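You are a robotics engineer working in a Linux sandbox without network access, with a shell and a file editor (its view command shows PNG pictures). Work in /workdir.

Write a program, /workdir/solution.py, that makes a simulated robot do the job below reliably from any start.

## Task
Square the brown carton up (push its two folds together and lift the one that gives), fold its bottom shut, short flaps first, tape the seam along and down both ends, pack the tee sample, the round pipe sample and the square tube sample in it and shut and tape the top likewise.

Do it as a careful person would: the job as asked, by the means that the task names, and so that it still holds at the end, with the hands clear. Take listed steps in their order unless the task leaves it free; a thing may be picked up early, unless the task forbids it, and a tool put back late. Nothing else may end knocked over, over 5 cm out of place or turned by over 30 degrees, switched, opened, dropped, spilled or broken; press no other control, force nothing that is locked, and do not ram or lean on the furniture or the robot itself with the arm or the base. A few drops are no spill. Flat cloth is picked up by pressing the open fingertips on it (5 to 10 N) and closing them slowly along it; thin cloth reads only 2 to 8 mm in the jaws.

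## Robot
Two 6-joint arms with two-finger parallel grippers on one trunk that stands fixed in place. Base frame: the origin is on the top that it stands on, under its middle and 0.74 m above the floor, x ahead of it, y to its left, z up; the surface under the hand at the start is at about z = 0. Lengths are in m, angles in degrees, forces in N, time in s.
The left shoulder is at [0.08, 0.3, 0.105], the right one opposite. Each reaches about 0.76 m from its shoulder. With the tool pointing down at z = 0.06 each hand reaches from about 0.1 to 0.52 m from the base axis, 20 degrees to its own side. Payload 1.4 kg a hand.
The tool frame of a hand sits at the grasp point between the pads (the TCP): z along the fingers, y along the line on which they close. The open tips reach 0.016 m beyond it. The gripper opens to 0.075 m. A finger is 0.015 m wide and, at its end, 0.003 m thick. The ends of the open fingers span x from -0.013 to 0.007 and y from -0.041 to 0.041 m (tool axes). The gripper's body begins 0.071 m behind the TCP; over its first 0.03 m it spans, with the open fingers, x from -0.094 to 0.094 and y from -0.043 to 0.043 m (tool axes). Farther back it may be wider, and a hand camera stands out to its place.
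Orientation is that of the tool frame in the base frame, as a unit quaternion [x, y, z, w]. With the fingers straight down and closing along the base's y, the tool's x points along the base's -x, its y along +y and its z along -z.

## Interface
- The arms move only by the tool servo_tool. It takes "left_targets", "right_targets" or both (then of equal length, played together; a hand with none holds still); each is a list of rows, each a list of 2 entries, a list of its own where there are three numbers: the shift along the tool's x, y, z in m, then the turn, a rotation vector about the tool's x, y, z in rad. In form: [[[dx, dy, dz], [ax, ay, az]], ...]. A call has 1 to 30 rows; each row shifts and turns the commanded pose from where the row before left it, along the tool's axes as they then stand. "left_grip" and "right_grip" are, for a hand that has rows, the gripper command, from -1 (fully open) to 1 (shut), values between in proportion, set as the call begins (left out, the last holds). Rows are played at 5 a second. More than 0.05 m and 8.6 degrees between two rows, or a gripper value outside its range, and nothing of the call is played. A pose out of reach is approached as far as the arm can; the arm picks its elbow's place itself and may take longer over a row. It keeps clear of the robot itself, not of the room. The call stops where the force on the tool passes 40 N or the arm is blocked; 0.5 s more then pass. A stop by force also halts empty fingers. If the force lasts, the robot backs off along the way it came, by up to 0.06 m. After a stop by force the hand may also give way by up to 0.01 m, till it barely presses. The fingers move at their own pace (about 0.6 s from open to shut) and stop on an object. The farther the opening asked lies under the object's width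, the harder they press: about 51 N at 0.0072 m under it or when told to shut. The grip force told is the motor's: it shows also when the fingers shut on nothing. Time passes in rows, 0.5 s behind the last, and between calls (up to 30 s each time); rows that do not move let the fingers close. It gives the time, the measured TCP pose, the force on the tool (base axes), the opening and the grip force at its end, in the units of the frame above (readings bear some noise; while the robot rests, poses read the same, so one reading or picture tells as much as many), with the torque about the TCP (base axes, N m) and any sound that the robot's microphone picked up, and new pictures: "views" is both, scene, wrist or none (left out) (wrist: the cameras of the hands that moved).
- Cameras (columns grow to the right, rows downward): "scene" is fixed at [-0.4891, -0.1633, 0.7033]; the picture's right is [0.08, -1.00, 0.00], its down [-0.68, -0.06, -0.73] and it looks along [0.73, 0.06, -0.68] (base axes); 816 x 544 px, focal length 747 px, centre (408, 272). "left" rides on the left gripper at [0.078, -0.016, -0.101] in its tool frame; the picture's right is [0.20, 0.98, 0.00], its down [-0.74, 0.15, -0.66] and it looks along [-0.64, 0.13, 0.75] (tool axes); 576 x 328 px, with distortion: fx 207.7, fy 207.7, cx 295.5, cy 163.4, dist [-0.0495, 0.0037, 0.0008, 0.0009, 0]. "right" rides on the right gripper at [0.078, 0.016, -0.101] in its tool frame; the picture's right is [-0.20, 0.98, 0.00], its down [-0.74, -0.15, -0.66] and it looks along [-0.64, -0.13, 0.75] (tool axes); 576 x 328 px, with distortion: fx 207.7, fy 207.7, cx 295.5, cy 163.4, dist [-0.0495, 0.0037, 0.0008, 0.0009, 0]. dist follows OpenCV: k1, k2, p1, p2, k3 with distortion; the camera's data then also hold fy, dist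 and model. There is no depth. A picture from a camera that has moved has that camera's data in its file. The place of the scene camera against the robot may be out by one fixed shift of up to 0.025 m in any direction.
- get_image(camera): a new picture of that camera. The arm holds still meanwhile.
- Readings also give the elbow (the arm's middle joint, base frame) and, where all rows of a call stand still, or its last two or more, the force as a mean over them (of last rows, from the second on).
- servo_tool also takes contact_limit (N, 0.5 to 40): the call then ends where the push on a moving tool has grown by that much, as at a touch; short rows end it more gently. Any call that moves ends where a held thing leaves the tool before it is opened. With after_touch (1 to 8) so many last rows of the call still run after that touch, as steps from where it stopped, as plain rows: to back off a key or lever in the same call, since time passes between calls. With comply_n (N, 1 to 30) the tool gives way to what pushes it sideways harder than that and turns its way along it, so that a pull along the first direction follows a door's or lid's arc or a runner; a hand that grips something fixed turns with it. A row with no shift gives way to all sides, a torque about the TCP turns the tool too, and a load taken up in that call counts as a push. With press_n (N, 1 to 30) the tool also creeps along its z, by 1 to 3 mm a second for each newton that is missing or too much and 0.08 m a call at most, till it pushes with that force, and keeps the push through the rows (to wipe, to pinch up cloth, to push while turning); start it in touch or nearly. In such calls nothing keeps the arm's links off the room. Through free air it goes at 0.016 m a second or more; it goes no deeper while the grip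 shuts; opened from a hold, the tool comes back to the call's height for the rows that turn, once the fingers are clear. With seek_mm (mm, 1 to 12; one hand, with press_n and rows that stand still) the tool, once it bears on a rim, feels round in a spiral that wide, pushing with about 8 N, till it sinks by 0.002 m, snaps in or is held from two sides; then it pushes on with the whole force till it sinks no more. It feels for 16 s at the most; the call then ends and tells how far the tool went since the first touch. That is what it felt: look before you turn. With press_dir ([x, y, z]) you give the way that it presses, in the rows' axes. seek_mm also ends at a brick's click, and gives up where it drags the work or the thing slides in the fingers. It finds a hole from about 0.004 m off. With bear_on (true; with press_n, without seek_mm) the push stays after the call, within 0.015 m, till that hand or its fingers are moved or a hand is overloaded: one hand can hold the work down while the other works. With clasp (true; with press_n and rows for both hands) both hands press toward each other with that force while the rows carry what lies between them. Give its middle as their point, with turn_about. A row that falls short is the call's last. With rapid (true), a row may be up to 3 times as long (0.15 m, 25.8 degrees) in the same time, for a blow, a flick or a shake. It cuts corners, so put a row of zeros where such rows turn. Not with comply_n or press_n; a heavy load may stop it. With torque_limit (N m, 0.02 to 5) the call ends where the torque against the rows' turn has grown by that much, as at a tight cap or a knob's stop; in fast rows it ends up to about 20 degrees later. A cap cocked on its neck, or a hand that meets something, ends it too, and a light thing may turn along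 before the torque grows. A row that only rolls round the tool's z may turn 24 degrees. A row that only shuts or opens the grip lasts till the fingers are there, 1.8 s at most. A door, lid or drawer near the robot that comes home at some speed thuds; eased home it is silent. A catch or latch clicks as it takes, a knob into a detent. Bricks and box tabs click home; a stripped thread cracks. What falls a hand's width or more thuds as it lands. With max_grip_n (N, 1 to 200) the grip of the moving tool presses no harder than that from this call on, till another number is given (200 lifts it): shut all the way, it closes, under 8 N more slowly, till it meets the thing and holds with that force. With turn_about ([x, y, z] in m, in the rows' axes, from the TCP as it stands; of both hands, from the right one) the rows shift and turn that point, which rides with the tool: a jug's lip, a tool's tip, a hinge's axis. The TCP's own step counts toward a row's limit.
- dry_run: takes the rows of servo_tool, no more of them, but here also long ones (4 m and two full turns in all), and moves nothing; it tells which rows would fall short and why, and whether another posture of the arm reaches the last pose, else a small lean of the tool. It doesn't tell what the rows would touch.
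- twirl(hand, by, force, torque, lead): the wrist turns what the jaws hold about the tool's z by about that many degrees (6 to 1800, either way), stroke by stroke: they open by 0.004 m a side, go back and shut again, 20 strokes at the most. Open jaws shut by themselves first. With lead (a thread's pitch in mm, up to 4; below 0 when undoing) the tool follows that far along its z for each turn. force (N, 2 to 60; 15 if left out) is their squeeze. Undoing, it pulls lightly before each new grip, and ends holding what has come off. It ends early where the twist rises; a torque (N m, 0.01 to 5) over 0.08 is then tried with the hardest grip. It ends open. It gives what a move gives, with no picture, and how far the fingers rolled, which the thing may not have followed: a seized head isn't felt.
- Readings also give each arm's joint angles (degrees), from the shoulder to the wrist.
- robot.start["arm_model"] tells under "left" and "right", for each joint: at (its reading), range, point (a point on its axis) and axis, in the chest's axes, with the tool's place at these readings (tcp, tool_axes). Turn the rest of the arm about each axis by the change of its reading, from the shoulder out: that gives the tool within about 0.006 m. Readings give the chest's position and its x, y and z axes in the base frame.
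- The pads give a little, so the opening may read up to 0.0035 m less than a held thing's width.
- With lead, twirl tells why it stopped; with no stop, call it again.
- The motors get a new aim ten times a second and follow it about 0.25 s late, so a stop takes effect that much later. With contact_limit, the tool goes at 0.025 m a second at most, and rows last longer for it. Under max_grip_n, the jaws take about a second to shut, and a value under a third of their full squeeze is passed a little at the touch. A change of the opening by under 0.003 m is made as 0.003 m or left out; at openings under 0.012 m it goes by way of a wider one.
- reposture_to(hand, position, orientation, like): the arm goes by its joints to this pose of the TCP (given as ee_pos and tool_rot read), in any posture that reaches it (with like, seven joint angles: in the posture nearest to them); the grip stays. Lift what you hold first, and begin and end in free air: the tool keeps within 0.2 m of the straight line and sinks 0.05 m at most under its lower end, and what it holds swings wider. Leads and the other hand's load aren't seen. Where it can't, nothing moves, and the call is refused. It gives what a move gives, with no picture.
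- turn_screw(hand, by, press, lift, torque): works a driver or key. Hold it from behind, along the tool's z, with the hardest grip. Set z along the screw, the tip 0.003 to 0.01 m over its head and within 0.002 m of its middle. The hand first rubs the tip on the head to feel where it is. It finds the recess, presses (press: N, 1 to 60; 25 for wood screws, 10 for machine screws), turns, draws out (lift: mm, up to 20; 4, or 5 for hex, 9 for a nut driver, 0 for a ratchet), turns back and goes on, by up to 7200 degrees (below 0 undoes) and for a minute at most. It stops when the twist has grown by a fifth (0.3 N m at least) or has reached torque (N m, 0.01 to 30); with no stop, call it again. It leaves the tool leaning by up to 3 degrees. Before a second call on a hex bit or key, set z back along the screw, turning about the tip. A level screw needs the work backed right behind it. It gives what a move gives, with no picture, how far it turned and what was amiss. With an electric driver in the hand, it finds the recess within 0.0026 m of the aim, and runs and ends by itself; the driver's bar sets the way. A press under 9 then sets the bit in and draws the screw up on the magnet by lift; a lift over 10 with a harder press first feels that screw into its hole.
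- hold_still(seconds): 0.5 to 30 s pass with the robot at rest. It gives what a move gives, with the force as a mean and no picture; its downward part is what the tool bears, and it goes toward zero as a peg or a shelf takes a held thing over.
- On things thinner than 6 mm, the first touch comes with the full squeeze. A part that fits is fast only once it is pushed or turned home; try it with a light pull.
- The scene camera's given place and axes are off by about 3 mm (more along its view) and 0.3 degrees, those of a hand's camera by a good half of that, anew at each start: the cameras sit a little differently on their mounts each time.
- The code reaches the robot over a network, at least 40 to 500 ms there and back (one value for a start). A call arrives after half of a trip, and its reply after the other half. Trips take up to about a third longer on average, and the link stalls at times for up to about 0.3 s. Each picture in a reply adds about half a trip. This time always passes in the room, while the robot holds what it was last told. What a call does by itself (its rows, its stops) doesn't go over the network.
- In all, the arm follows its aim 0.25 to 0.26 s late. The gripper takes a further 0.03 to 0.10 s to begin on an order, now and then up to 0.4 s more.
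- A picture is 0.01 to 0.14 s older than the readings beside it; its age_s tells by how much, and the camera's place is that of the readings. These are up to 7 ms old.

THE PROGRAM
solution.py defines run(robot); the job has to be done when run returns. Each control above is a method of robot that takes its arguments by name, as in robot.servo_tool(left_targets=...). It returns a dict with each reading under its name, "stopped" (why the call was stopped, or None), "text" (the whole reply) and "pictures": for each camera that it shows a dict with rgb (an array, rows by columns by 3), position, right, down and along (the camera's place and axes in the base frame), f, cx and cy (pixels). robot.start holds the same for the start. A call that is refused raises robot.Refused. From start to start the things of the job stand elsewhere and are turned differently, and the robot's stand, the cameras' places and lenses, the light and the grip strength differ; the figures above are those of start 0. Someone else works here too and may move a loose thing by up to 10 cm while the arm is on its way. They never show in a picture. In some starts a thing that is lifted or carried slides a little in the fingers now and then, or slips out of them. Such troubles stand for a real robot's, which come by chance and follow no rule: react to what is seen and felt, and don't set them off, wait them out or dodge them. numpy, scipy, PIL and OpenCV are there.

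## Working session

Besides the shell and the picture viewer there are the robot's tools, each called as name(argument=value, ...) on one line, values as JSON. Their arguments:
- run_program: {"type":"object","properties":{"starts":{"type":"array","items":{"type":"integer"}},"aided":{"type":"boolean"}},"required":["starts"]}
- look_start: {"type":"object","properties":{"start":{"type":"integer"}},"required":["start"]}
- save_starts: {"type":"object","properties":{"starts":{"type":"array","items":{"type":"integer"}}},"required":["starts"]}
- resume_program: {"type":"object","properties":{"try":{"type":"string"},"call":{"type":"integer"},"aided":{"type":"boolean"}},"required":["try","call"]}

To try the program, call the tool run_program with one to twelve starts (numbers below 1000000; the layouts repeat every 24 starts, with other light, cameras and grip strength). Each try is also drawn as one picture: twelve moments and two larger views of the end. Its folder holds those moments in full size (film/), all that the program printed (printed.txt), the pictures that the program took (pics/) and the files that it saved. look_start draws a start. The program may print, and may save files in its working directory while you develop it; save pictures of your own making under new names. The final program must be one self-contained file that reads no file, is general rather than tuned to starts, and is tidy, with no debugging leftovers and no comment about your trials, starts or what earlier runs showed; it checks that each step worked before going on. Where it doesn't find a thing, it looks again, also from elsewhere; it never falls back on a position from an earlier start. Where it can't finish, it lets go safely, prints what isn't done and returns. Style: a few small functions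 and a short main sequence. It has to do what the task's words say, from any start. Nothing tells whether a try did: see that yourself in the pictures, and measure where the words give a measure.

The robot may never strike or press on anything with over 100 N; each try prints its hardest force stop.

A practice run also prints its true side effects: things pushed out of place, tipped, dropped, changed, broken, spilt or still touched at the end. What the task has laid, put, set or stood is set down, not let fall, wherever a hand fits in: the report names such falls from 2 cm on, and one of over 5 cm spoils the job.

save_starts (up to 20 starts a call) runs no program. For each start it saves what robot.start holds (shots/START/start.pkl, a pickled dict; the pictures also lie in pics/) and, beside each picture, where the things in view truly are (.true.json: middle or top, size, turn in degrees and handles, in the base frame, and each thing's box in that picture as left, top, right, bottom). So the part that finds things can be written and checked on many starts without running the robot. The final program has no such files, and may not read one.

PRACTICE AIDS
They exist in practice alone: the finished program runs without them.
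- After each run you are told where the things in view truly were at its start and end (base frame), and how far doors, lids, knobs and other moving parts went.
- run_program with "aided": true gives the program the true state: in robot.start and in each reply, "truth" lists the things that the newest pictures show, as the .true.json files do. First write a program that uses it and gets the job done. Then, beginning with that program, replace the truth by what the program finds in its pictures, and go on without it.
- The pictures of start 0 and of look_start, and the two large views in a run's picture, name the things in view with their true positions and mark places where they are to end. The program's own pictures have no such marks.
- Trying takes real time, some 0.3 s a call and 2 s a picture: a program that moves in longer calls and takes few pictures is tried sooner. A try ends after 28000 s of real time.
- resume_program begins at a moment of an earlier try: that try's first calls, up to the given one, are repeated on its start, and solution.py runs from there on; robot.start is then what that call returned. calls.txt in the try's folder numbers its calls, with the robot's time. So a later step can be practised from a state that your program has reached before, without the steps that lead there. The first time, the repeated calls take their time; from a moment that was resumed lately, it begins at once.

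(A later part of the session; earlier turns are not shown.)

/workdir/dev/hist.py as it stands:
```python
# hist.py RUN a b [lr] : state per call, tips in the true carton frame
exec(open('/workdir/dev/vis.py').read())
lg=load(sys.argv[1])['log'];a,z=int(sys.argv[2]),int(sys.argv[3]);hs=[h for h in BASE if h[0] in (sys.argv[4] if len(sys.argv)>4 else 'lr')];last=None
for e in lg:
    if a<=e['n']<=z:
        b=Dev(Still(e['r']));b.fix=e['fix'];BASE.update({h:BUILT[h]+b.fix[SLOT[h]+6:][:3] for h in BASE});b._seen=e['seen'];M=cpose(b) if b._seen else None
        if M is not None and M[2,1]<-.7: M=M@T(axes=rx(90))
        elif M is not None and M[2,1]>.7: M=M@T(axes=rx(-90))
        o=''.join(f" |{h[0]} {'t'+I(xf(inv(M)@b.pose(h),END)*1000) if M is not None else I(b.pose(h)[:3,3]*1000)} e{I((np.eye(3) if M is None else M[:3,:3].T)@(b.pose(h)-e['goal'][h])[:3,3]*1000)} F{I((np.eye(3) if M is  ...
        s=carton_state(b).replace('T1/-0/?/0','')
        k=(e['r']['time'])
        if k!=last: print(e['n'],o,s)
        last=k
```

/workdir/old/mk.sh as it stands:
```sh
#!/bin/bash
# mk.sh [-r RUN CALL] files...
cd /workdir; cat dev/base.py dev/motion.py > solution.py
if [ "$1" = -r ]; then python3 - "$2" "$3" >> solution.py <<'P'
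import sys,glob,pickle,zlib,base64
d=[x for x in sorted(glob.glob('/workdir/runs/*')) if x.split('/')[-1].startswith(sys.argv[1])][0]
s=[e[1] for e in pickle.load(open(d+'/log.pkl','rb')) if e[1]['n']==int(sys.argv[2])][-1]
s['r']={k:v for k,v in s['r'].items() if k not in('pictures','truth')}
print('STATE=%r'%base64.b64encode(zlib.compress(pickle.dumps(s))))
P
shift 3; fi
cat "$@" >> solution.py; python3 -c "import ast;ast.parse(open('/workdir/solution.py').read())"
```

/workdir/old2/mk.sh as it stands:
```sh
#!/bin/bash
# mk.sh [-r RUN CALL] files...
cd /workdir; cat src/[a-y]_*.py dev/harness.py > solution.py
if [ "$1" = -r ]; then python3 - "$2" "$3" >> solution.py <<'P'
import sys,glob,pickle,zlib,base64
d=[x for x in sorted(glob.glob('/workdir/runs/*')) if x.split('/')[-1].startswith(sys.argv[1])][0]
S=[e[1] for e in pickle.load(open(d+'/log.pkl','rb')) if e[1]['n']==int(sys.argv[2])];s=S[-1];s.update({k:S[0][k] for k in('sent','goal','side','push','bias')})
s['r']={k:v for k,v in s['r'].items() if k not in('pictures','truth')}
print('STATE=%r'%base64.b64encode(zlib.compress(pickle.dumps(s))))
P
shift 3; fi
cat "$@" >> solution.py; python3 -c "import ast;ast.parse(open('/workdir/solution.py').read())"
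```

```bash
cd /workdir && python3 dev/hist.py 086_start11 468 478 l | cut -c1-120; echo; python3 dev/hist.py 086_start3 493 500 l | cut -c1-120;  for s in 4 5 6 9; do grep " down |l" runs/086_start$s/printed.txt | sed 's/ T1[^ ]*//; s/ a([-0-9,]*)//g' | cut -c1-130; done; python3 dev/hist.py 086_start11 582 611 | cut -c1-170 | awk 'NR%2'
```

```text
468  |l t(-98,8,120) e(1,0,0) F(8,-7,8) g0 W87.6 B96/70/-0/-0 T1/-0/1/1 C(302,-213,127)(-46,0,-90)
469  |l t(-98,8,120) e(1,0,0) F(9,-7,8) g0 W87.6 B96/71/-0/-0 T1/-0/1/1 C(302,-213,127)(-46,0,-90)
471  |l t(-101,9,86) e(-1,1,-5) F(9,-7,6) g0 W87.6 B96/71/-0/-0 T1/-0/1/1 C(302,-213,127)(-46,0,-90)
473  |l t(-113,12,49) e(-12,4,-26) F(8,-7,6) g0 W87.6 B96/71/-0/-0 T1/-0/1/1 C(302,-213,127)(-46,0,-90)
475  |l t(-117,13,42) e(-17,5,-22) F(6,-5,8) g0 W87.6 B96/71/-0/-0 T1/-0/1/1 C(302,-213,126)(-46,0,-90)
476  |l t(-134,18,13) e(-33,10,-42) F(-3,0,1) g0 W87.6 B96/71/-0/-0 T1/-0/1/1 C(302,-213,127)(-46,0,-90)
477  |l t(-155,26,-11) e(-52,17,-65) F(-1,0,2) g0 W87.6 B96/71/-0/-0 T1/-0/1/1 C(302,-213,127)(-46,0,-90)

493  |l t(-96,-1,85) e(1,0,-6) F(9,-8,6) g0 W87.6 B96/74/-0/0 T1/-0/0/1 C(303,-209,127)(-45,0,-90)
495  |l t(-107,4,50) e(-9,5,-25) F(7,-6,5) g0 W87.6 B96/74/-0/0 T1/-0/0/1 C(303,-209,127)(-45,0,-90)
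497  |l t(-108,4,49) e(-10,5,-15) F(6,-5,9) g0 W87.6 B96/74/-0/0 T1/-0/0/1 C(303,-209,126)(-45,0,-90)
498  |l t(-109,3,46) e(-11,4,-9) F(2,-3,16) g0 W87.6 B96/74/-0/0 T1/-0/0/1 C(303,-209,126)(-45,0,-90)
499  |l t(-110,3,45) e(-13,4,-11) F(1,-2,17) g0 W87.6 B96/74/-0/0 T1/-0/0/1 C(303,-209,126)(-45,0,-90)
#293 down |l p(344,-122,238) e(0,-1,7) F(2,-5,10) g2 W88.5 C(298,-192,127)(-50,0,-90)
#446 down |l p(219,-117,182) e(-7,15,-14) F(-2,-4,17) g0 W88.2 B93/70/-1/-1 C(301,-205,126)(-45,0,-90)
#524 down |l p(285,-149,190) e(-6,1,-6) F(0,-4,16) g0 W87.4 B93/95/-0/90 C(303,-205,126)(-44,0,-90)
#1329 down |l p(237,-40,44) e(-31,61,-77) F(0,1,2) g0 W87.4 B?/90/90/90 T96/71/-1/0 C(323,-189,52)(-58,0,90)
#1523 down |l p(315,-129,116) e(-10,6,-6) F(-1,1,16) g0 W87.4 B?/90/?/? T95/95/90/1 C(323,-191,52)(-57,0,90)
#271 down |l p(343,-117,236) e(0,2,5) F(3,-6,8) g2 W89.4 C(298,-191,127)(-50,0,-90)
#245 down |l p(341,-116,239) e(1,1,8) F(3,-7,7) g2 W88.4 C(298,-189,127)(-51,0,-90)
#377 down |l p(221,-98,184) e(-8,14,-11) F(0,0,17) g0 W87.6 B96/72/-0/0 C(301,-190,126)(-48,0,-90)
#462 down |l p(284,-131,190) e(-8,4,-5) F(0,-1,16) g0 W87.4 B96/96/-0/90 C(302,-190,126)(-48,0,-90)
#1204 down |l p(248,-34,42) e(-36,63,-80) F(-2,1,2) g0 W87.4 B?/90/90/90 T96/71/-1/0 C(335,-189,52)(-63,0,90)
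#1392 down |l p(333,-128,116) e(-7,6,-6) F(2,-2,17) g0 W87.4 B?/90/?/? T95/95/90/1 C(336,-191,52)(-62,0,90)
#434 down |l p(339,-119,233) e(-1,-3,2) F(4,-4,4) g2 W86.9 C(296,-186,127)(-50,0,-90)
#585 down |l p(207,-84,137) e(-21,48,-59) F(-1,0,3) g0 W88.3 B94/70/-1/-1 C(301,-206,127)(-45,0,-90)
#688 down |l p(292,-140,189) e(-4,7,-7) F(1,-4,17) g0 W87.4 B94/90/-0/90 C(306,-202,126)(-46,0,-90)
582  |l t(-53,38,51) e(-12,1,-6) F(5,-2,14) g0 |r t(6,-75,106) e(1,1,-3) F(2,-3,4) g0 W87.6 B95/90/-0/90 T1/-0/1/0 C(305,-209,126)(-46,0,-90)
584  |l t(-53,38,50) e(-12,1,-6) F(5,-2,15) g0 |r t(3,-80,111) e(-2,0,3) F(-4,4,-5) g0 W87.6 B95/90/-0/90 T1/-0/1/0 C(305,-209,126)(-46,0,-90)
586  |l t(-54,38,50) e(-12,1,-6) F(6,-2,14) g0 |r t(7,-78,108) e(1,2,0) F(2,-3,3) g0 W87.6 B95/90/-0/90 T1/-0/1/0 C(305,-209,126)(-46,0,-90)
588  |l t(-54,35,51) e(-13,-3,-5) F(-2,2,9) g0 |r t(9,-58,111) e(3,5,3) F(2,-6,5) g0 W87.6 B95/90/12/90 T1/-0/1/0 C(305,-209,126)(-46,0,-90)
590  |l t(-54,34,50) e(-12,0,-6) F(-3,6,9) g0 |r t(1,-59,96) e(0,-3,-7) F(3,-8,3) g0 W87.4 B95/90/14/90 T1/-0/0/1 C(310,-206,126)(-43,0,-90)
592  |l t(-53,32,51) e(-10,6,-5) F(3,4,11) g0 |r t(-7,-61,90) e(0,-4,-7) F(3,-9,5) g0 W87.4 B95/90/14/90 T1/-0/0/2 C(322,-201,126)(-38,0,-90)
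596  |l t(-53,32,51) e(-7,13,-5) F(2,5,11) g0 |r t(-14,-60,84) e(1,-2,-4) F(3,-9,7) g0 W87.4 B95/90/15/90 T1/-0/-1/4 C(332,-194,126)(-33,0,-90)
600  |l t(-53,32,51) e(-6,19,-6) F(1,4,12) g0 |r t(-15,-64,70) e(-1,-6,-6) F(2,-8,7) g0 W87.4 B95/90/15/90 T1/-0/-3/8 C(337,-188,126)(-33,0,-90)
604  |l t(-53,32,51) e(-6,29,-6) F(1,5,10) g0 |r t(-19,-70,53) e(-5,-6,-11) F(3,-10,4) g0 W87.4 B95/90/7/90 T1/-1/-2/14 C(342,-180,125)(-32,0,-91)
608  |l t(-53,32,50) e(-3,33,-7) F(1,4,11) g0 |r t(-19,-71,46) e(0,-3,-5) F(1,-8,5) g0 W87.4 B95/90/5/90 T1/-1/-2/15 C(348,-175,125)(-29,0,-91)
```

```bash
cd /workdir && grep -v "^#[0-9]* (\|^#[0-9]* in \|^#ID\|^#way\|^#stop" runs/086_start9/printed.txt | sed 's/ T1[^ ]*//; s/ a([-0-9,]*)//g' | cut -c1-165 | grep -v "pin |" | awk -F'[# ]' '{ if ($2+0>=575 || f) {f=1; print} else if (/TROUBLE|spot|leaflet|grasp/) print }' | head -60
```

```text
#0 find leaflet 3v 0.41 (396,49,-34)  err (-26,15)(1)
#9 find leaflet 6v 0.56 (423,33,-34)  err (1,-1)(0)
#19 find leaflet 8v 0.68 (421,32,-34)  err (-1,-2)(0)
#leaflet left (366,78,-21,109,27) 0.005
#41 find leaflet 3v 0.45 (421,32,-34)  err (-1,-2)(0)
#57 find leaflet 3v 0.51 (364,69,-22)  err (1,0)(0)
== leaflet @57 t151 W2.0 C(163,-227,6)(-67,0,0)
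#grasp tape gun (0,0,80,0) 0.012
#spot tape gun (373,-561,27) 0.012
#grasp round pipe sample (0,20,42,0) 0.011
#spot round pipe sample (269,-478,19) 0.012
TROUBLE #128 no free way for the left hand ['square_up:1450', 'drag:1371', 'approach:1194', 'bring:1166', 'travel:774']
TROUBLE #276 a move was stopped: stopped in row 7 (left hand): the arm was blocked (hand on something outside); the commanded pose is now the measured one ['square_u
#585 down |l p(207,-84,137) e(-21,48,-59) F(-1,0,3) g0 W88.3 B94/70/-1/-1 C(301,-206,127)(-45,0,-90)
#605 held |r p(361,-264,135) e(-1,2,-4) F(-2,2,4) g0 |l p(200,-71,129) e(-27,60,-66) F(0,0,2) g0 W87.4 B94/143/-1/-1 C(315,-217,126)(-45,0,-90)
#612 find carton 3v 0.89 (321,-221,-45,93,96,-1,93,-1) g0 err (3,-2)(0,1)
#618 find carton 3v 0.83 (320,-221,-45,93,96,-2,93,0)  err (2,-2)(0,0)
#648 held |l p(284,-212,192) e(-9,-17,3) F(1,-1,9) g40 |r p(230,-264,171) e(-1,-1,-1) F(-2,-1,-3) g0 W87.4 B94/90/-1/90 C(318,-224,126)(-45,0,-90)
#653 find carton 3v 0.87 (320,-227,-45,93,96,52,93,1) g0 err (2,-3)(0,0)
#pins {'left': ('(0,20,0)', 0.024), 'right': ('(118,31,21)', 0.001)}
#659 find carton 3v 0.87 (322,-226,-46,92,96,52,93,0)  err (4,-2)(-1,-1)
#672 find carton 3v 0.88 (305,-206,-46,93,96,52,93,-1)  err (3,-2)(0,1)
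#677 find carton 3v 0.92 (306,-206,-46,93,96,52,93,-1)  err (4,-1)(0,0)
#688 down |l p(292,-140,189) e(-4,7,-7) F(1,-4,17) g0 W87.4 B94/90/-0/90 C(306,-202,126)(-46,0,-90)
#707 held |r p(288,-232,188) e(0,0,-1) F(0,-2,11) g0 |l p(297,-136,188) e(2,11,-7) F(-2,4,10) g0 W87.4 B94/90/90/90 C(314,-196,126)(-44,0,-90)
#713 find carton 3v 0.89 (314,-206,-45,93,96,54,93,52) g0 err (2,-2)(0,0)
== s4 @713 t1340 W87.4 B94/90/53/53 C(312,-204,127)(-46,0,-90)
#pins {'left': ('(0,20,0)', 0.024), 'right': ('(124,32,-172)', 0.008)}
#718 find carton 3v 0.86 (314,-206,-45,92,96,54,93,53)  err (3,-1)(0,0)
#730 find carton 3v 0.91 (318,-219,-48,93,96,53,93,53)  err (3,-2)(0,0)
#pins {'left': ('(0,21,6)', 0.02), 'right': ('(122,34,25)', 0.003)}
#735 find carton 3v 0.89 (317,-218,-48,92,96,52,93,53)  err (3,-1)(0,0)
#747 find carton 3v 0.89 (322,-212,-52,93,96,51,93,53)  err (3,-2)(0,0)
#753 find tape gun 3v 0.74 (373,-567,23)  err (1,-1)(1)
#grasp tape gun (0,0,80,0) 0.006
#762 grip |r p(322,-606,21) e(0,2,-2) F(7,-7,1) g22 W87.4 B94/89/53/53 C(320,-209,127)(-52,0,-90)
#771 find carton 3v 0.81 (326,-210,-52,92,96,53,93,53)  err (6,0)(0,0)
#hold 0.64 (-2,-1,-2,3,-3,3)
#783 hold |l p(289,-165,188) e(-6,5,-7) F(-1,0,15) g42 W87.4 B94/90/90/90 C(320,-210,126)(-52,0,-90)
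#786 find carton 3v 0.87 (322,-211,-52,92,90,90,90,90)  err (2,-1)(0,0)
== held @790 t1478 W87.4 B94/90/90/90 C(319,-210,126)(-52,0,-90)
#aside (-46,39)
#812 side |l p(342,-128,186) e(-8,8,-8) F(-1,0,13) g0 W87.4 B94/91/90/90 C(320,-209,126)(-52,0,-90)
== aside @812 t1513 W87.4 B94/91/90/90 C(320,-209,126)(-52,0,-90)
#spot tape gun (373,-567,23) 0.015
#871 set |r p(316,-608,21) e(-1,0,1) F(0,0,3) g22 W87.5 B94/90/90/90 C(323,-212,127)(-50,0,-90)
== put @873 t1611 W87.5 B94/90/90/90 C(323,-212,127)(-50,0,-90)
#876 find carton 3v 0.93 (326,-213,-51,93,94,89,94,90) g0 err (3,-1)(0,0)
#tint (-99,-99,-99,-99,0,0,0,0,6,5,5,5,6,6,6,6,6,6,6,6,6,6,6,6,6)
#tint (-99,-99,-99,-99,0,0,0,0,6,5,5,5,6,6,6,6,6,6,6,6,6,6,6,6,6)
#tint (5,5,5,5,0,0,0,0,6,5,5,6,6,6,6,6,6,6,6,6,6,6,6,6,6)
#tint (5,5,5,5,0,0,0,0,6,5,5,6,6,6,6,6,6,6,6,6,6,6,6,6,6)
#tint (5,5,5,5,0,0,0,0,6,5,5,6,6,6,6,6,6,6,6,6,6,6,6,6,6)
TROUBLE #884 the tape does not cover the seam []
ENOUGH
== end @884 t1629 W87.5 B94/90/90/90 C(323,-212,127)(-50,0,-90)

                                                                                                                                                                     
```

```bash
cd /workdir && grep -v "^#[0-9]* (\|^#[0-9]* in \|^#ID\|^#way\|^#stop" runs/086_start4/printed.txt | sed 's/ B[0-9?][^ ]*//; s/ a([-0-9,]*)//g' | cut -c1-165 | grep -v "pin |" | awk -F'[# ]' '{ if ($2+0>=955 || f) {f=1; print} }' | grep -v "^#pins" | awk '!/find carton/ || (++k%4==0)' | head -70
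```

```text
#955 set |r p(323,-176,38) e(1,0,2) F(0,0,-5) g30 W87.4 T0/-0/-1/1 C(312,-178,52)(-61,0,90)
== s9 @960 t1626 W87.4 T0/-0/-1/1 C(312,-178,52)(-61,0,90)
#993 held |r p(342,-234,87) e(3,-2,-2) F(-3,1,6) g0 |l p(251,-65,89) e(1,0,0) F(1,-4,-3) g60 W87.5 T0/123/-1/0 C(311,-179,52)(-62,0,90)
#1017 find carton 3v 0.84 (319,-195,-59,87,69,-2,-1,0)  err (1,-3)(0,0)
#1051 find carton 3v 0.85 (320,-194,-59,87,69,-2,-2,0)  err (1,-3)(0,0)
#1082 held |l p(293,-134,103) e(3,4,6) F(1,-4,5) g0 |r p(379,-306,91) e(2,-1,-2) F(1,0,0) g0 W87.4 T107/74/-1/0 C(319,-192,52)(-59,0,90)
#1106 find carton 3v 0.86 (321,-195,-58,87,69,-2,63,0)  err (1,-3)(0,0)
#1142 find carton 3v 0.87 (322,-196,-58,87,70,-2,63,0)  err (1,-3)(0,0)
   >>#1144 ["left hand out of reach, approached as far as the arm can: row 1 (row 1: the arm can't take that pose from this posture; short by 0.0 m and 3.0 degrees)"
TROUBLE #1145 a move was stopped: None ['shut:1741', 'fold_against:1693', 'approach:1194', 'bring:1161', 'travel:781', 'play:2259']
! reach right (-32,36,86,94,-45,61) -6.2 4 5
#1175 find carton 3v 0.89 (323,-195,-58,87,70,-2,63,0)  err (2,-2)(0,0)
#1212 find carton 3v 0.80 (325,-194,-58,87,70,-2,63,0)  err (3,-1)(0,-1)
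#1244 held |r p(280,-130,61) e(-2,-2,-4) F(1,-2,2) g0 |l p(258,-85,96) e(3,-1,10) F(-3,10,26) g60 W87.4 T157/73/-1/0 C(325,-195,52)(-59,0,90)
#1275 find carton 3v 0.88 (326,-196,-58,87,70,-1,94,0)  err (1,-2)(0,0)
#1314 find carton 3v 0.84 (325,-192,-58,87,69,-2,94,0)  err (2,-3)(0,0)
#1329 down |l p(237,-40,44) e(-31,61,-77) F(0,1,2) g0 W87.4 T96/71/-1/0 C(323,-189,52)(-58,0,90)
#1348 held |r p(372,-260,63) e(5,3,-1) F(-1,5,4) g0 |l p(229,-24,37) e(-39,77,-85) F(0,1,2) g0 W87.4 T96/156/-1/0 C(325,-193,52)(-57,0,90)
#1379 find carton 3v 0.85 (328,-196,-57,87,96,-1,94,1)  err (1,-2)(0,-1)
#1417 find carton 3v 0.85 (325,-194,-58,87,96,-2,93,1)  err (2,-3)(0,0)
#1444 held |l p(304,-156,118) e(3,1,3) F(1,-3,9) g40 |r p(231,-222,98) e(-2,1,0) F(1,1,-2) g0 W87.4 T95/95/90/0 C(323,-192,52)(-58,0,90)
#1473 find carton 3v 0.84 (324,-195,-57,87,96,48,93,0)  err (2,-3)(0,0)
#1510 find carton 3v 0.81 (324,-194,-57,87,96,48,93,1)  err (1,-3)(0,0)
#1523 down |l p(315,-129,116) e(-10,6,-6) F(-1,1,16) g0 W87.4 T95/95/90/1 C(323,-191,52)(-57,0,90)
#1549 held |r p(310,-220,118) e(5,3,3) F(1,-1,5) g0 |l p(316,-128,116) e(-9,7,-6) F(-2,2,15) g0 W87.4 T95/95/90/90 C(324,-192,52)(-57,0,90)
== s10 @1555 t2605 W87.4 T95/95/53/53 C(324,-192,52)(-57,0,90)
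#1579 find tape gun 3v 0.78 (413,-561,42)  err (1,-2)(1)
#grasp tape gun (0,0,80,0) 0.006
#1588 grip |r p(378,-613,23) e(-1,3,0) F(-1,0,-1) g22 W87.4 T95/95/53/53 C(330,-200,52)(-56,0,90)
#1596 find carton 3v 0.79 (332,-202,-56,87,96,53,93,53)  err (2,-2)(0,0)
#hold 0.51 (1,-1,-3,1,0,6)
#1608 hold |l p(294,-154,109) e(-10,7,-12) F(-3,4,20) g42 W87.4 T95/95/90/90 C(330,-200,52)(-56,0,90)
== held @1613 t2709 W87.4 T95/?/90/90 C(330,-200,52)(-56,0,90)
#aside (-47,41)
#1637 side |l p(355,-123,115) e(-8,7,-5) F(3,-2,15) g0 W87.4 T95/?/90/90 C(330,-200,52)(-56,0,90)
== aside @1637 t2744 W87.4 T95/?/90/90 C(330,-200,52)(-56,0,90)
#spot tape gun (404,-412,50) 0.012
#1695 set |r p(379,-471,20) e(0,0,1) F(1,-2,4) g22 W87.4 T95/?/90/90 C(330,-200,52)(-56,0,90)
== put @1697 t2834 W87.4 T95/?/90/90 C(330,-200,52)(-56,0,90)
#tint (-99,-99,-99,-99,7,7,7,7,7,7,7,7,7,7,7,7,7,7,7,7,7,1,0,0,1)
#tint (-99,-99,-99,-99,7,7,7,7,7,7,7,7,7,7,7,7,7,7,7,7,7,1,0,0,1)
#tint (7,7,8,9,7,7,7,7,7,7,7,7,7,7,7,7,7,7,7,7,7,1,0,0,1)
#tint (7,7,8,9,7,7,7,7,7,7,7,7,7,7,7,7,7,7,7,7,7,1,0,0,1)
#tint (7,7,8,9,7,7,7,7,7,7,7,7,7,7,7,7,7,7,7,7,7,1,0,0,1)
TROUBLE #1708 the tape does not cover the seam []
#1720 find tape gun 3v 0.77 (403,-415,50)  err (0,-4)(0)
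#grasp tape gun (0,0,80,0) 0.012
#1728 grip |r p(382,-476,24) e(4,-2,1) F(-5,3,0) g22 W87.4 T95/95/90/90 C(330,-200,52)(-56,0,90)
ENOUGH
== end @1733 t2903 W87.4 T95/95/90/90 C(330,-200,52)(-56,0,90)

                                                                                                                                                                     
```

```bash
cd /workdir && awk '/== aside/{n++} n==2' runs/086_start4/printed.txt | grep "^#[0-9]* (" | head -30 | cut -c1-125; echo;  awk '/== aside/{n++} n==1' runs/086_start4/printed.txt | grep "^#[0-9]* (" | head -25 | tail -19 | cut -c1-125
```

```text
#1639 (-32,8,70,0,10) ro (-33,0,8) F (-3,-2,8) Y3 lean-0 d(3,1,3) C(2,-1)-0 rip
#1641 (-4,8,66,0,10) ro (-4,-1,8) F (-5,-1,9) Y-1 lean1 d(3,1,3) C(2,-1)-0 rip
#1643 (24,8,63,0,10) ro (23,-2,8) F (-5,0,9) Y-1 lean1 d(3,0,2) C(2,-1)-0 rip
#1645 (52,8,60,0,10) ro (51,-1,8) F (-4,-1,8) Y-2 lean1 d(2,0,2) C(2,-1)-0 rip
#1647 (74,8,57,0,10) ro (69,1,9) F (-4,0,4) Y0 lean-0 d(3,-1,-1) C(2,-1)-0 rip
#1649 (87,9,56,0,10) ro (85,2,10) F (-5,0,2) Y2 lean-1 d(3,-2,-1) C(2,-1)-0 rip
#1651 (95,10,55,0,10) ro (90,1,10) F (-5,1,2) Y1 lean-1 d(3,-1,-2) C(2,-1)-0
#1653 (95,10,54,0,6) ro (93,0,11) F (-5,2,-4) Y1 lean-1 d(3,-2,-2) C(2,-1)-0
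#1655 (100,10,54,0,6) ro (98,-1,11) F (-6,1,-2) Y-1 lean-0 d(3,-1,-2) C(2,-1)-0
#1657 (105,10,54,0,6) ro (103,-1,12) F (-6,1,-3) Y-1 lean-0 d(4,-2,-3) C(2,-1)-0 rip
#1659 (110,10,54,0,6) ro (107,-1,11) F (-6,1,-4) Y-1 lean-0 d(4,-2,-3) C(2,-1)-0
#1661 (115,10,54,0,6) ro (115,0,11) F (-6,1,-2) Y-1 lean0 d(3,-2,-2) C(2,-1)-0
#1663 (120,10,54,0,6) ro (129,1,2) F (-3,0,-4) Y1 lean-1 d(4,-1,-3) C(2,-1)-0
#1665 (130,-15,42,0,0) ro (136,-3,-18) F (-1,-2,0) Y-4 lean0 d(3,-2,-4) C(2,-1)-0
#1667 (126,-15,38,-2,1) ro (130,2,-23) F (1,-1,1) Y1 lean-0 d(4,-2,-3) C(2,-1)-0
#1669 (126,-17,38,-4,1) ro (127,3,-24) F (3,0,1) Y-0 lean0 d(6,-2,-4) C(2,-1)-0
#1671 (126,-38,38,-4,1) ro (127,1,-43) F (4,2,1) Y-1 lean0 d(6,-2,-4) C(2,-1)-0
#1673 (126,-63,38,-4,1) ro (128,-1,-66) F (4,1,1) Y-4 lean1 d(5,-2,-4) C(2,-1)-0
#1675 (126,-63,46,-4,0) ro (127,-2,-63) F (10,-1,-6) Y-5 lean1 d(5,-2,-3) C(2,-1)-0 snap, rip
#1677 (152,-63,46,0,0) ro (156,-2,-66) F (-8,1,-3) Y-3 lean0 d(2,-2,-5) C(2,-1)-0
#1679 (152,45,66,0,0) ro (155,-2,42) F (2,2,-10) Y-2 lean0 d(6,-1,-5) C(2,-1)-0 snap

#661 (98,10,54,0,10) ro (87,1,11) F (-3,-1,6) Y6 lean-3 d(5,0,0) C(3,-1)0
#663 (98,11,54,0,6) ro (93,-1,13) F (-2,1,-8) Y5 lean-3 d(5,0,-2) C(3,-1)-0
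#665 (103,11,54,0,6) ro (100,-2,13) F (-5,0,-3) Y3 lean-2 d(5,0,-2) C(3,-1)-0 rip
#667 (108,11,54,0,6) ro (107,-1,12) F (-4,-1,-4) Y2 lean-2 d(6,0,-2) C(3,-1)0
#669 (113,11,54,0,6) ro (114,-1,12) F (-3,0,-5) Y1 lean-2 d(6,-1,-2) C(3,-1)0
#671 (118,11,54,0,6) ro (126,2,2) F (-3,-1,-5) Y6 lean-3 d(6,0,-3) C(3,-1)0
#673 (130,-13,42,0,0) ro (132,-3,-11) F (-1,-2,1) Y0 lean-2 d(6,-1,-3) C(3,-1)0
#675 (126,-13,38,-2,1) ro (124,3,-13) F (0,-2,1) Y6 lean-3 d(6,-1,-3) C(3,-1)0
#677 (126,-15,38,-4,1) ro (122,1,-13) F (5,2,1) Y4 lean-2 d(8,0,-3) C(3,-1)0
#679 (126,-36,38,-4,1) ro (122,0,-34) F (4,2,1) Y-1 lean-1 d(8,-1,-3) C(3,-1)0 rip
#681 (126,-61,38,-4,1) ro (122,-1,-59) F (3,1,0) Y1 lean-1 d(7,0,-3) C(3,-1)0 rip
#683 (126,-61,46,-4,0) ro (121,-1,-56) F (5,2,-9) Y1 lean-1 d(7,0,-4) C(3,-1)0
#685 (126,-61,54,-4,0) ro (121,-1,-56) F (6,1,-10) Y2 lean-1 d(8,0,-3) C(2,-1)0 snap
#687 (152,-61,54,0,0) ro (153,-1,-59) F (-7,1,-8) Y3 lean-1 d(5,0,-4) C(2,-1)0
#689 (152,45,66,0,0) ro (156,-3,50) F (-1,4,-10) Y2 lean-0 d(9,1,-3) C(2,-1)0
#1602 (0,0,0,0,0) ro (-140,7,-58) F (1,-2,-9) Y3 lean1 d(3,0,-3) C(3,1)-0
#1614 (-126,-60,93,0,0) ro (-126,2,-60) F (-7,-2,-3) Y0 lean1 d(3,0,-2) C(2,-1)-0
#1615 (-126,-60,93,2,0) ro (-123,-1,-60) F (-7,0,-6) Y-2 lean1 d(2,0,-2) C(2,-1)-0
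#1616 (-126,-60,93,5,0) ro (-123,0,-61) F (-12,0,-4) Y-1 lean0 d(1,1,-1) C(2,-1)-0 rip
```

```bash
cd /workdir && for r in 085_start0 085_start10 086_start3 086_start4 086_start6 086_start9; do awk -v r=$r '/^#hold/{if(s)print s; s=r" "$0"\n   "; n=0} /^#[0-9]* \(/{match($0,/Y-?[0-9]+/); y=substr($0,RSTART+1,RLENGTH-1); if(n==1||n==22){match($0,/lean.*C\([^)]*\)-?[0-9]*/); s=s"["substr($0,RSTART,RLENGTH)"] "}; s=s y" "; n++} END{print s}' runs/$r/printed.txt; done; awk '/== held/{n++} n==1' runs/086_start9/printed.txt | grep "^#[0-9]* (" | head -22 | tail -17| cut -c1-125
```

```text
085_start0 #hold 0.36 (-1,-1,-1,1,-1,4)
   
085_start10 #hold 0.41 (1,0,-1,2,-2,2)
   4 [lean-1 d(7,4,-4) C(4,-2)-0] 7 7 7 9 7 5 6 8 8 8 7 6 6 6 8 10 7 8 11 10 11 [lean-3 d(7,2,-4) C(5,-1)0] 7 7 6 6 1 1 -2 2 2 4 4 4 7 5 5 
085_start10 #hold 0.56 (1,0,-1,2,-2,3)
   -3 [lean-0 d(5,2,-2) C(4,-2)0] 4 3 3 3 2 2 3 5 3 3 5 5 2 5 4 8 5 5 5 6 7 [lean-3 d(6,2,-1) C(4,-2)0] 8 7 6 2 -2 -1 -2 -1 1 1 1 2 1 2 6 
085_start10 #hold 0.54 (1,0,-1,0,-1,3)
   -2 [lean1 d(6,2,-3) C(4,-1)-0] 2 4 3 3 2 3 3 3 3 2 2 1 9 7 6 6 5 6 4 7 5 [lean-2 d(8,4,-4) C(4,-1)0] 4 1 2 -1 4 0 2 1 2 2 2 2 5 8 
085_start10 #hold 0.46 (0,1,-1,3,0,4)
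   4 [lean1 d(4,2,0) C(4,-2)-0] 0 -1 -0 -0 -6 -4 -1 -1 -1 -1 -1 -2 -0 0 2 2 0 2 2 3 3 [lean-2 d(7,1,0) C(4,-2)0] 1 1 -2 -6 -5 -9 -5 -6 -4 -5 -3 -4 -0 1 
085_start10 #hold 0.48 (-1,1,-4,0,-2,4)
   4 [lean-0 d(4,2,-3) C(4,-1)0] 4 6 7 8 5 4 6 7 6 5 6 7 11 11 8 7 8 9 6 10 6 [lean-3 d(7,2,-3) C(4,-2)0] 6 3 4 2 7 1 5 7 6 7 6 7 8 9 
085_start10 #hold 0.49 (1,0,-2,1,-1,4)
   3 [lean1 d(4,3,-2) C(4,-2)0] 4 4 3 3 1 3 4 4 2 3 3 2 2 7 9 7 4 7 6 9 10 [lean-2 d(5,2,-1) C(4,-2)-0] 7 5 4 2 -1 3 3 3 2 2 4 3 4 4 5 
085_start10 #hold 0.47 (0,2,-5,2,-2,4)
   2 [lean-1 d(3,1,-2) C(4,-2)0] 8 6 7 7 2 4 7 7 7 5 5 6 4 7 10 7 6 8 9 10 8 [lean-4 d(5,1,-1) C(4,-3)0] 8 5 3 1 -2 3 -1 -1 1 2 2 2 2 4 5 
085_start10 #hold 0.54 (0,0,-3,1,-2,3)
   2 [lean-0 d(6,3,-2) C(5,-2)0] 6 6 5 3 3 3 5 6 4 4 3 2 4 9 11 8 9 9 11 10 8 [lean-3 d(7,2,-1) C(5,-2)0] 7 5 3 -1 4 1 3 4 4 4 3 4 6 9 
085_start10 #hold 0.54 (3,1,-3,2,-1,4)
   2 [lean0 d(3,1,-2) C(5,-2)0] 3 4 2 2 1 1 3 4 5 6 5 4 2 4 5 8 4 5 7 6 8 [lean-3 d(3,0,-1) C(5,-3)0] 5 3 2 -0 -1 -2 0 -6 -4 -2 -1 -1 1 3 3 6 
085_start10 #hold 0.53 (2,0,-2,2,-1,3)
   2 [lean-0 d(5,2,-1) C(5,-3)0] 6 6 4 6 2 1 2 4 5 5 4 6 1 5 5 7 7 4 6 8 8 [lean-2 d(5,3,-1) C(5,-3)0] 8 9 4 4 0 2 -0 5 2 5 5 2 4 5 8 
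085_start10 #hold 0.49 (1,1,-3,2,-1,4)
   2 [lean1 d(4,1,-2) C(5,-3)0] 1 4 1 2 1 0 1 3 3 3 2 2 2 6 9 3 5 5 6 8 7 [lean-3 d(5,2,-1) C(5,-3)0] 6 2 0 -0 -2 4 -5 -4 -2 -1 -0 3 5 6 8 
085_start10 #hold 0.57 (-1,0,-1,2,-1,4)
   2 [lean1 d(3,3,-1) C(3,-2)0] 3 5 3 3 3 2 4 3 3 3 6 4 2 3 7 8 4 4 6 7 8 [lean-2 d(5,2,0) C(3,-2)0] 4 6 6 2 -0 -2 4 -5 -2 -3 -1 -2 1 6 3 7 
086_start3 #hold 0.58 (0,1,1,0,1,3)
   
086_start3 #hold 0.68 (-1,0,2,3,-1,3)
   
086_start3 #hold 0.68 (-2,0,-3,3,-1,4)
   2 [lean1 d(2,4,1) C(1,0)0] 1 -0 2 2 3 3 4 6 4 3 4 3 6 11 4 3 8 8 7 7 7 [lean-4 d(5,1,0) C(2,-1)0] 6 0 -2 -0 2 1 2 4 2 4 2 5 2 2 
086_start4 #hold 0.57 (-1,-1,-1,3,-1,3)
   2 [lean-1 d(3,2,0) C(3,0)0] 4 2 5 5 5 3 5 6 5 4 3 8 5 7 5 8 8 5 6 6 5 [lean-2 d(5,0,-2) C(3,-1)-0] 3 2 1 6 0 6 4 -1 1 1 2 3 2 
086_start4 #hold 0.51 (1,-1,-3,1,0,6)
   3 [lean1 d(3,0,-2) C(2,-1)-0] 0 -2 -1 -1 -3 -3 -0 1 -0 -2 -3 -1 2 4 3 -1 -1 -2 0 2 1 [lean-1 d(3,-2,-2) C(2,-1)-0] 1 -1 -1 -1 -1 1 -4 1 -0 -1 -4 -5 -3 -2 
086_start6 #hold 0.63 (1,2,-3,2,-1,4)
   2 [lean0 d(1,0,2) C(1,-2)-0] 2 3 1 1 -0 -1 5 4 1 1 4 4 4 4 5 7 4 6 5 6 4 [lean-2 d(4,-2,2) C(1,-2)-0] 0 -2 -0 2 -1 2 2 1 1 1 1 3 5 
086_start6 #hold 0.61 (1,3,-5,-1,0,4)
   1 [lean1 d(1,-4,1) C(1,-4)-0] -3 -1 -2 -2 -7 -7 -4 -3 -3 -3 -4 1 -0 -4 1 16 39 22 13 16 17 [lean-5 d(4,1,4) C(1,-4)-0] 23 25 32 31 26 23 23 23 21 24 
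086_start6 #hold 0.69 (4,3,-3,0,0,5)
   -8 [lean1 d(2,-4,0) C(2,-4)-0] -6 -1 -3 -3 -8 -5 -2 -1 -3 -0 -1 2 2 -1 5 20 45 24 24 27 27 [lean-8 d(0,-2,3) C(2,-4)-0] 16 1 1 4 3 4 2 1 -0 -2 1 1 
086_start6 #hold 0.6 (4,3,-4,1,0,4)
   1 [lean1 d(1,-2,0) C(2,-4)-0] -1 -2 -0 -0 -3 -5 -2 1 -1 -1 -1 4 0 1 1 15 19 
086_start9 #hold 0.64 (-2,-1,-2,3,-3,3)
   -1 [lean-1 d(4,6,0) C(2,1)0] 9 6 5 5 9 6 10 9 7 8 7 15 12 9 9 9 9 11 9 8 10 [lean-2 d(8,6,-1) C(3,0)1] 7 7 5 7 6 8 8 8 7 5 9 5 3 
#796 (-126,-28,92,5,-2) ro (-129,-1,-25) F (-5,2,-11) Y6 lean0 d(3,6,2) C(3,1)0
#797 (-129,-16,90,4,-2) ro (-129,0,-10) F (-5,3,-10) Y10 lean-1 d(3,7,1) C(3,1)0 rip
#798 (-129,-12,90,4,-2) ro (-129,0,-9) F (-3,2,-10) Y9 lean-0 d(3,7,1) C(3,1)0
#799 (-129,-8,90,4,-2) ro (-128,-1,-1) F (-4,3,-9) Y7 lean0 d(3,6,1) C(3,1)0
#800 (-129,-4,90,4,-2) ro (-125,0,2) F (-3,1,-9) Y8 lean-0 d(3,6,1) C(3,1)0
#801 (-129,0,90,4,-2) ro (-116,0,9) F (-2,2,-6) Y7 lean0 d(4,6,1) C(3,1)0
#802 (-85,9,80,0,9) ro (-91,3,9) F (-5,1,8) Y15 lean-2 d(5,6,2) C(3,0)1
#804 (-60,9,72,0,10) ro (-66,3,7) F (-3,0,8) Y12 lean-1 d(6,7,4) C(3,0)0
#814 (-32,7,70,0,10) ro (-41,0,7) F (-4,-1,8) Y9 lean-1 d(5,7,5) C(3,0)1 snap, rip
#816 (-4,7,66,0,10) ro (-11,0,8) F (-4,-2,11) Y9 lean-1 d(5,7,4) C(3,0)1 rip
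#818 (24,8,63,0,10) ro (16,-1,10) F (-4,1,8) Y9 lean-1 d(4,7,2) C(3,0)1 rip
#820 (52,10,60,0,10) ro (43,-2,11) F (-4,-1,8) Y9 lean-2 d(4,7,1) C(3,0)1 rip
#822 (78,11,57,0,10) ro (67,0,11) F (-4,-2,10) Y11 lean-3 d(4,7,1) C(3,0)1 rip
#824 (92,11,55,0,10) ro (77,1,11) F (-3,-2,10) Y9 lean-2 d(4,5,1) C(3,0)1 rip
#826 (101,11,54,0,10) ro (82,3,12) F (-4,-2,6) Y8 lean-3 d(6,4,-1) C(3,0)1
#828 (109,12,53,0,10) ro (89,1,12) F (-5,0,1) Y10 lean-4 d(5,5,-1) C(3,0)0
#830 (109,12,54,0,6) ro (92,0,12) F (1,4,-2) Y7 lean-2 d(8,6,-1) C(3,0)1
```

```bash
cd /workdir && wc -l src/*.py && cat mk.sh && cat dev/j0.py && cat dev/mm.sh && cat dev/sub.py
```

```text
  284 src/a_geo.py
  210 src/b_see.py
  313 src/c_bot.py
  208 src/d_things.py
  136 src/e_survey.py
  182 src/f_handle.py
  272 src/g_square.py
  155 src/h_flaps.py
  156 src/i_tape.py
  202 src/j_bench.py
   42 src/k_pack.py
   54 src/y_main.py
 2214 total
#!/bin/bash
# mk.sh [-r RUN MARK] files...   (RUN = prefix of run dirs; states of all its starts are embedded)
cd /workdir; cat src/[a-y]_*.py dev/harness.py > solution.py
if [ "$1" = -r ]; then python3 - "$2" "$3" >> solution.py <<'P'
import sys,glob,pickle,zlib,base64
o=[]
for d in sorted(x for p in sys.argv[1].split(',') for x in glob.glob('/workdir/runs/'+p+'*')):
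    s=pickle.load(open(d+'/log.pkl','rb'))['marks'].get(sys.argv[2])
    if s: o.append(base64.b64encode(zlib.compress(pickle.dumps(s))));print(d.split('/')[-1],'call',s['n'],file=sys.stderr)
print('STATES=%r'%o)
P
shift 3; fi
cat "$@" >> solution.py; python3 -c "import ast;ast.parse(open('/workdir/solution.py').read())"
OOPS=2;LAST=99
#!/bin/bash
# mm.sh A B [grep]: two mock processes
cd /workdir; (OMP_NUM_THREADS=1 python3 dev/mock.py $1 v > /tmp/m1.txt 2>&1 &  OMP_NUM_THREADS=1 python3 dev/mock.py $2 v > /tmp/m2.txt 2>&1; wait); cat /tmp/m1.txt /tmp/m2.txt | grep -v "^  #[0-9]\|^  ==" | grep -E "${3:-.}" | sed 's/ sample//; s/square //; s/round //; s/tape //; s/^  //' | cut -c1-170 | awk '/^START/{printf "\n%s:",$0;next}{printf " %s;",$0}'; echo
def sub(f,*pairs):
    f='/workdir/'+f;s=open(f).read()
    for a,b in zip(pairs[::2],pairs[1::2]):
        assert a in s,(f,a[:60]);s=s.replace(a,b)
    open(f,'w').write(s)
```

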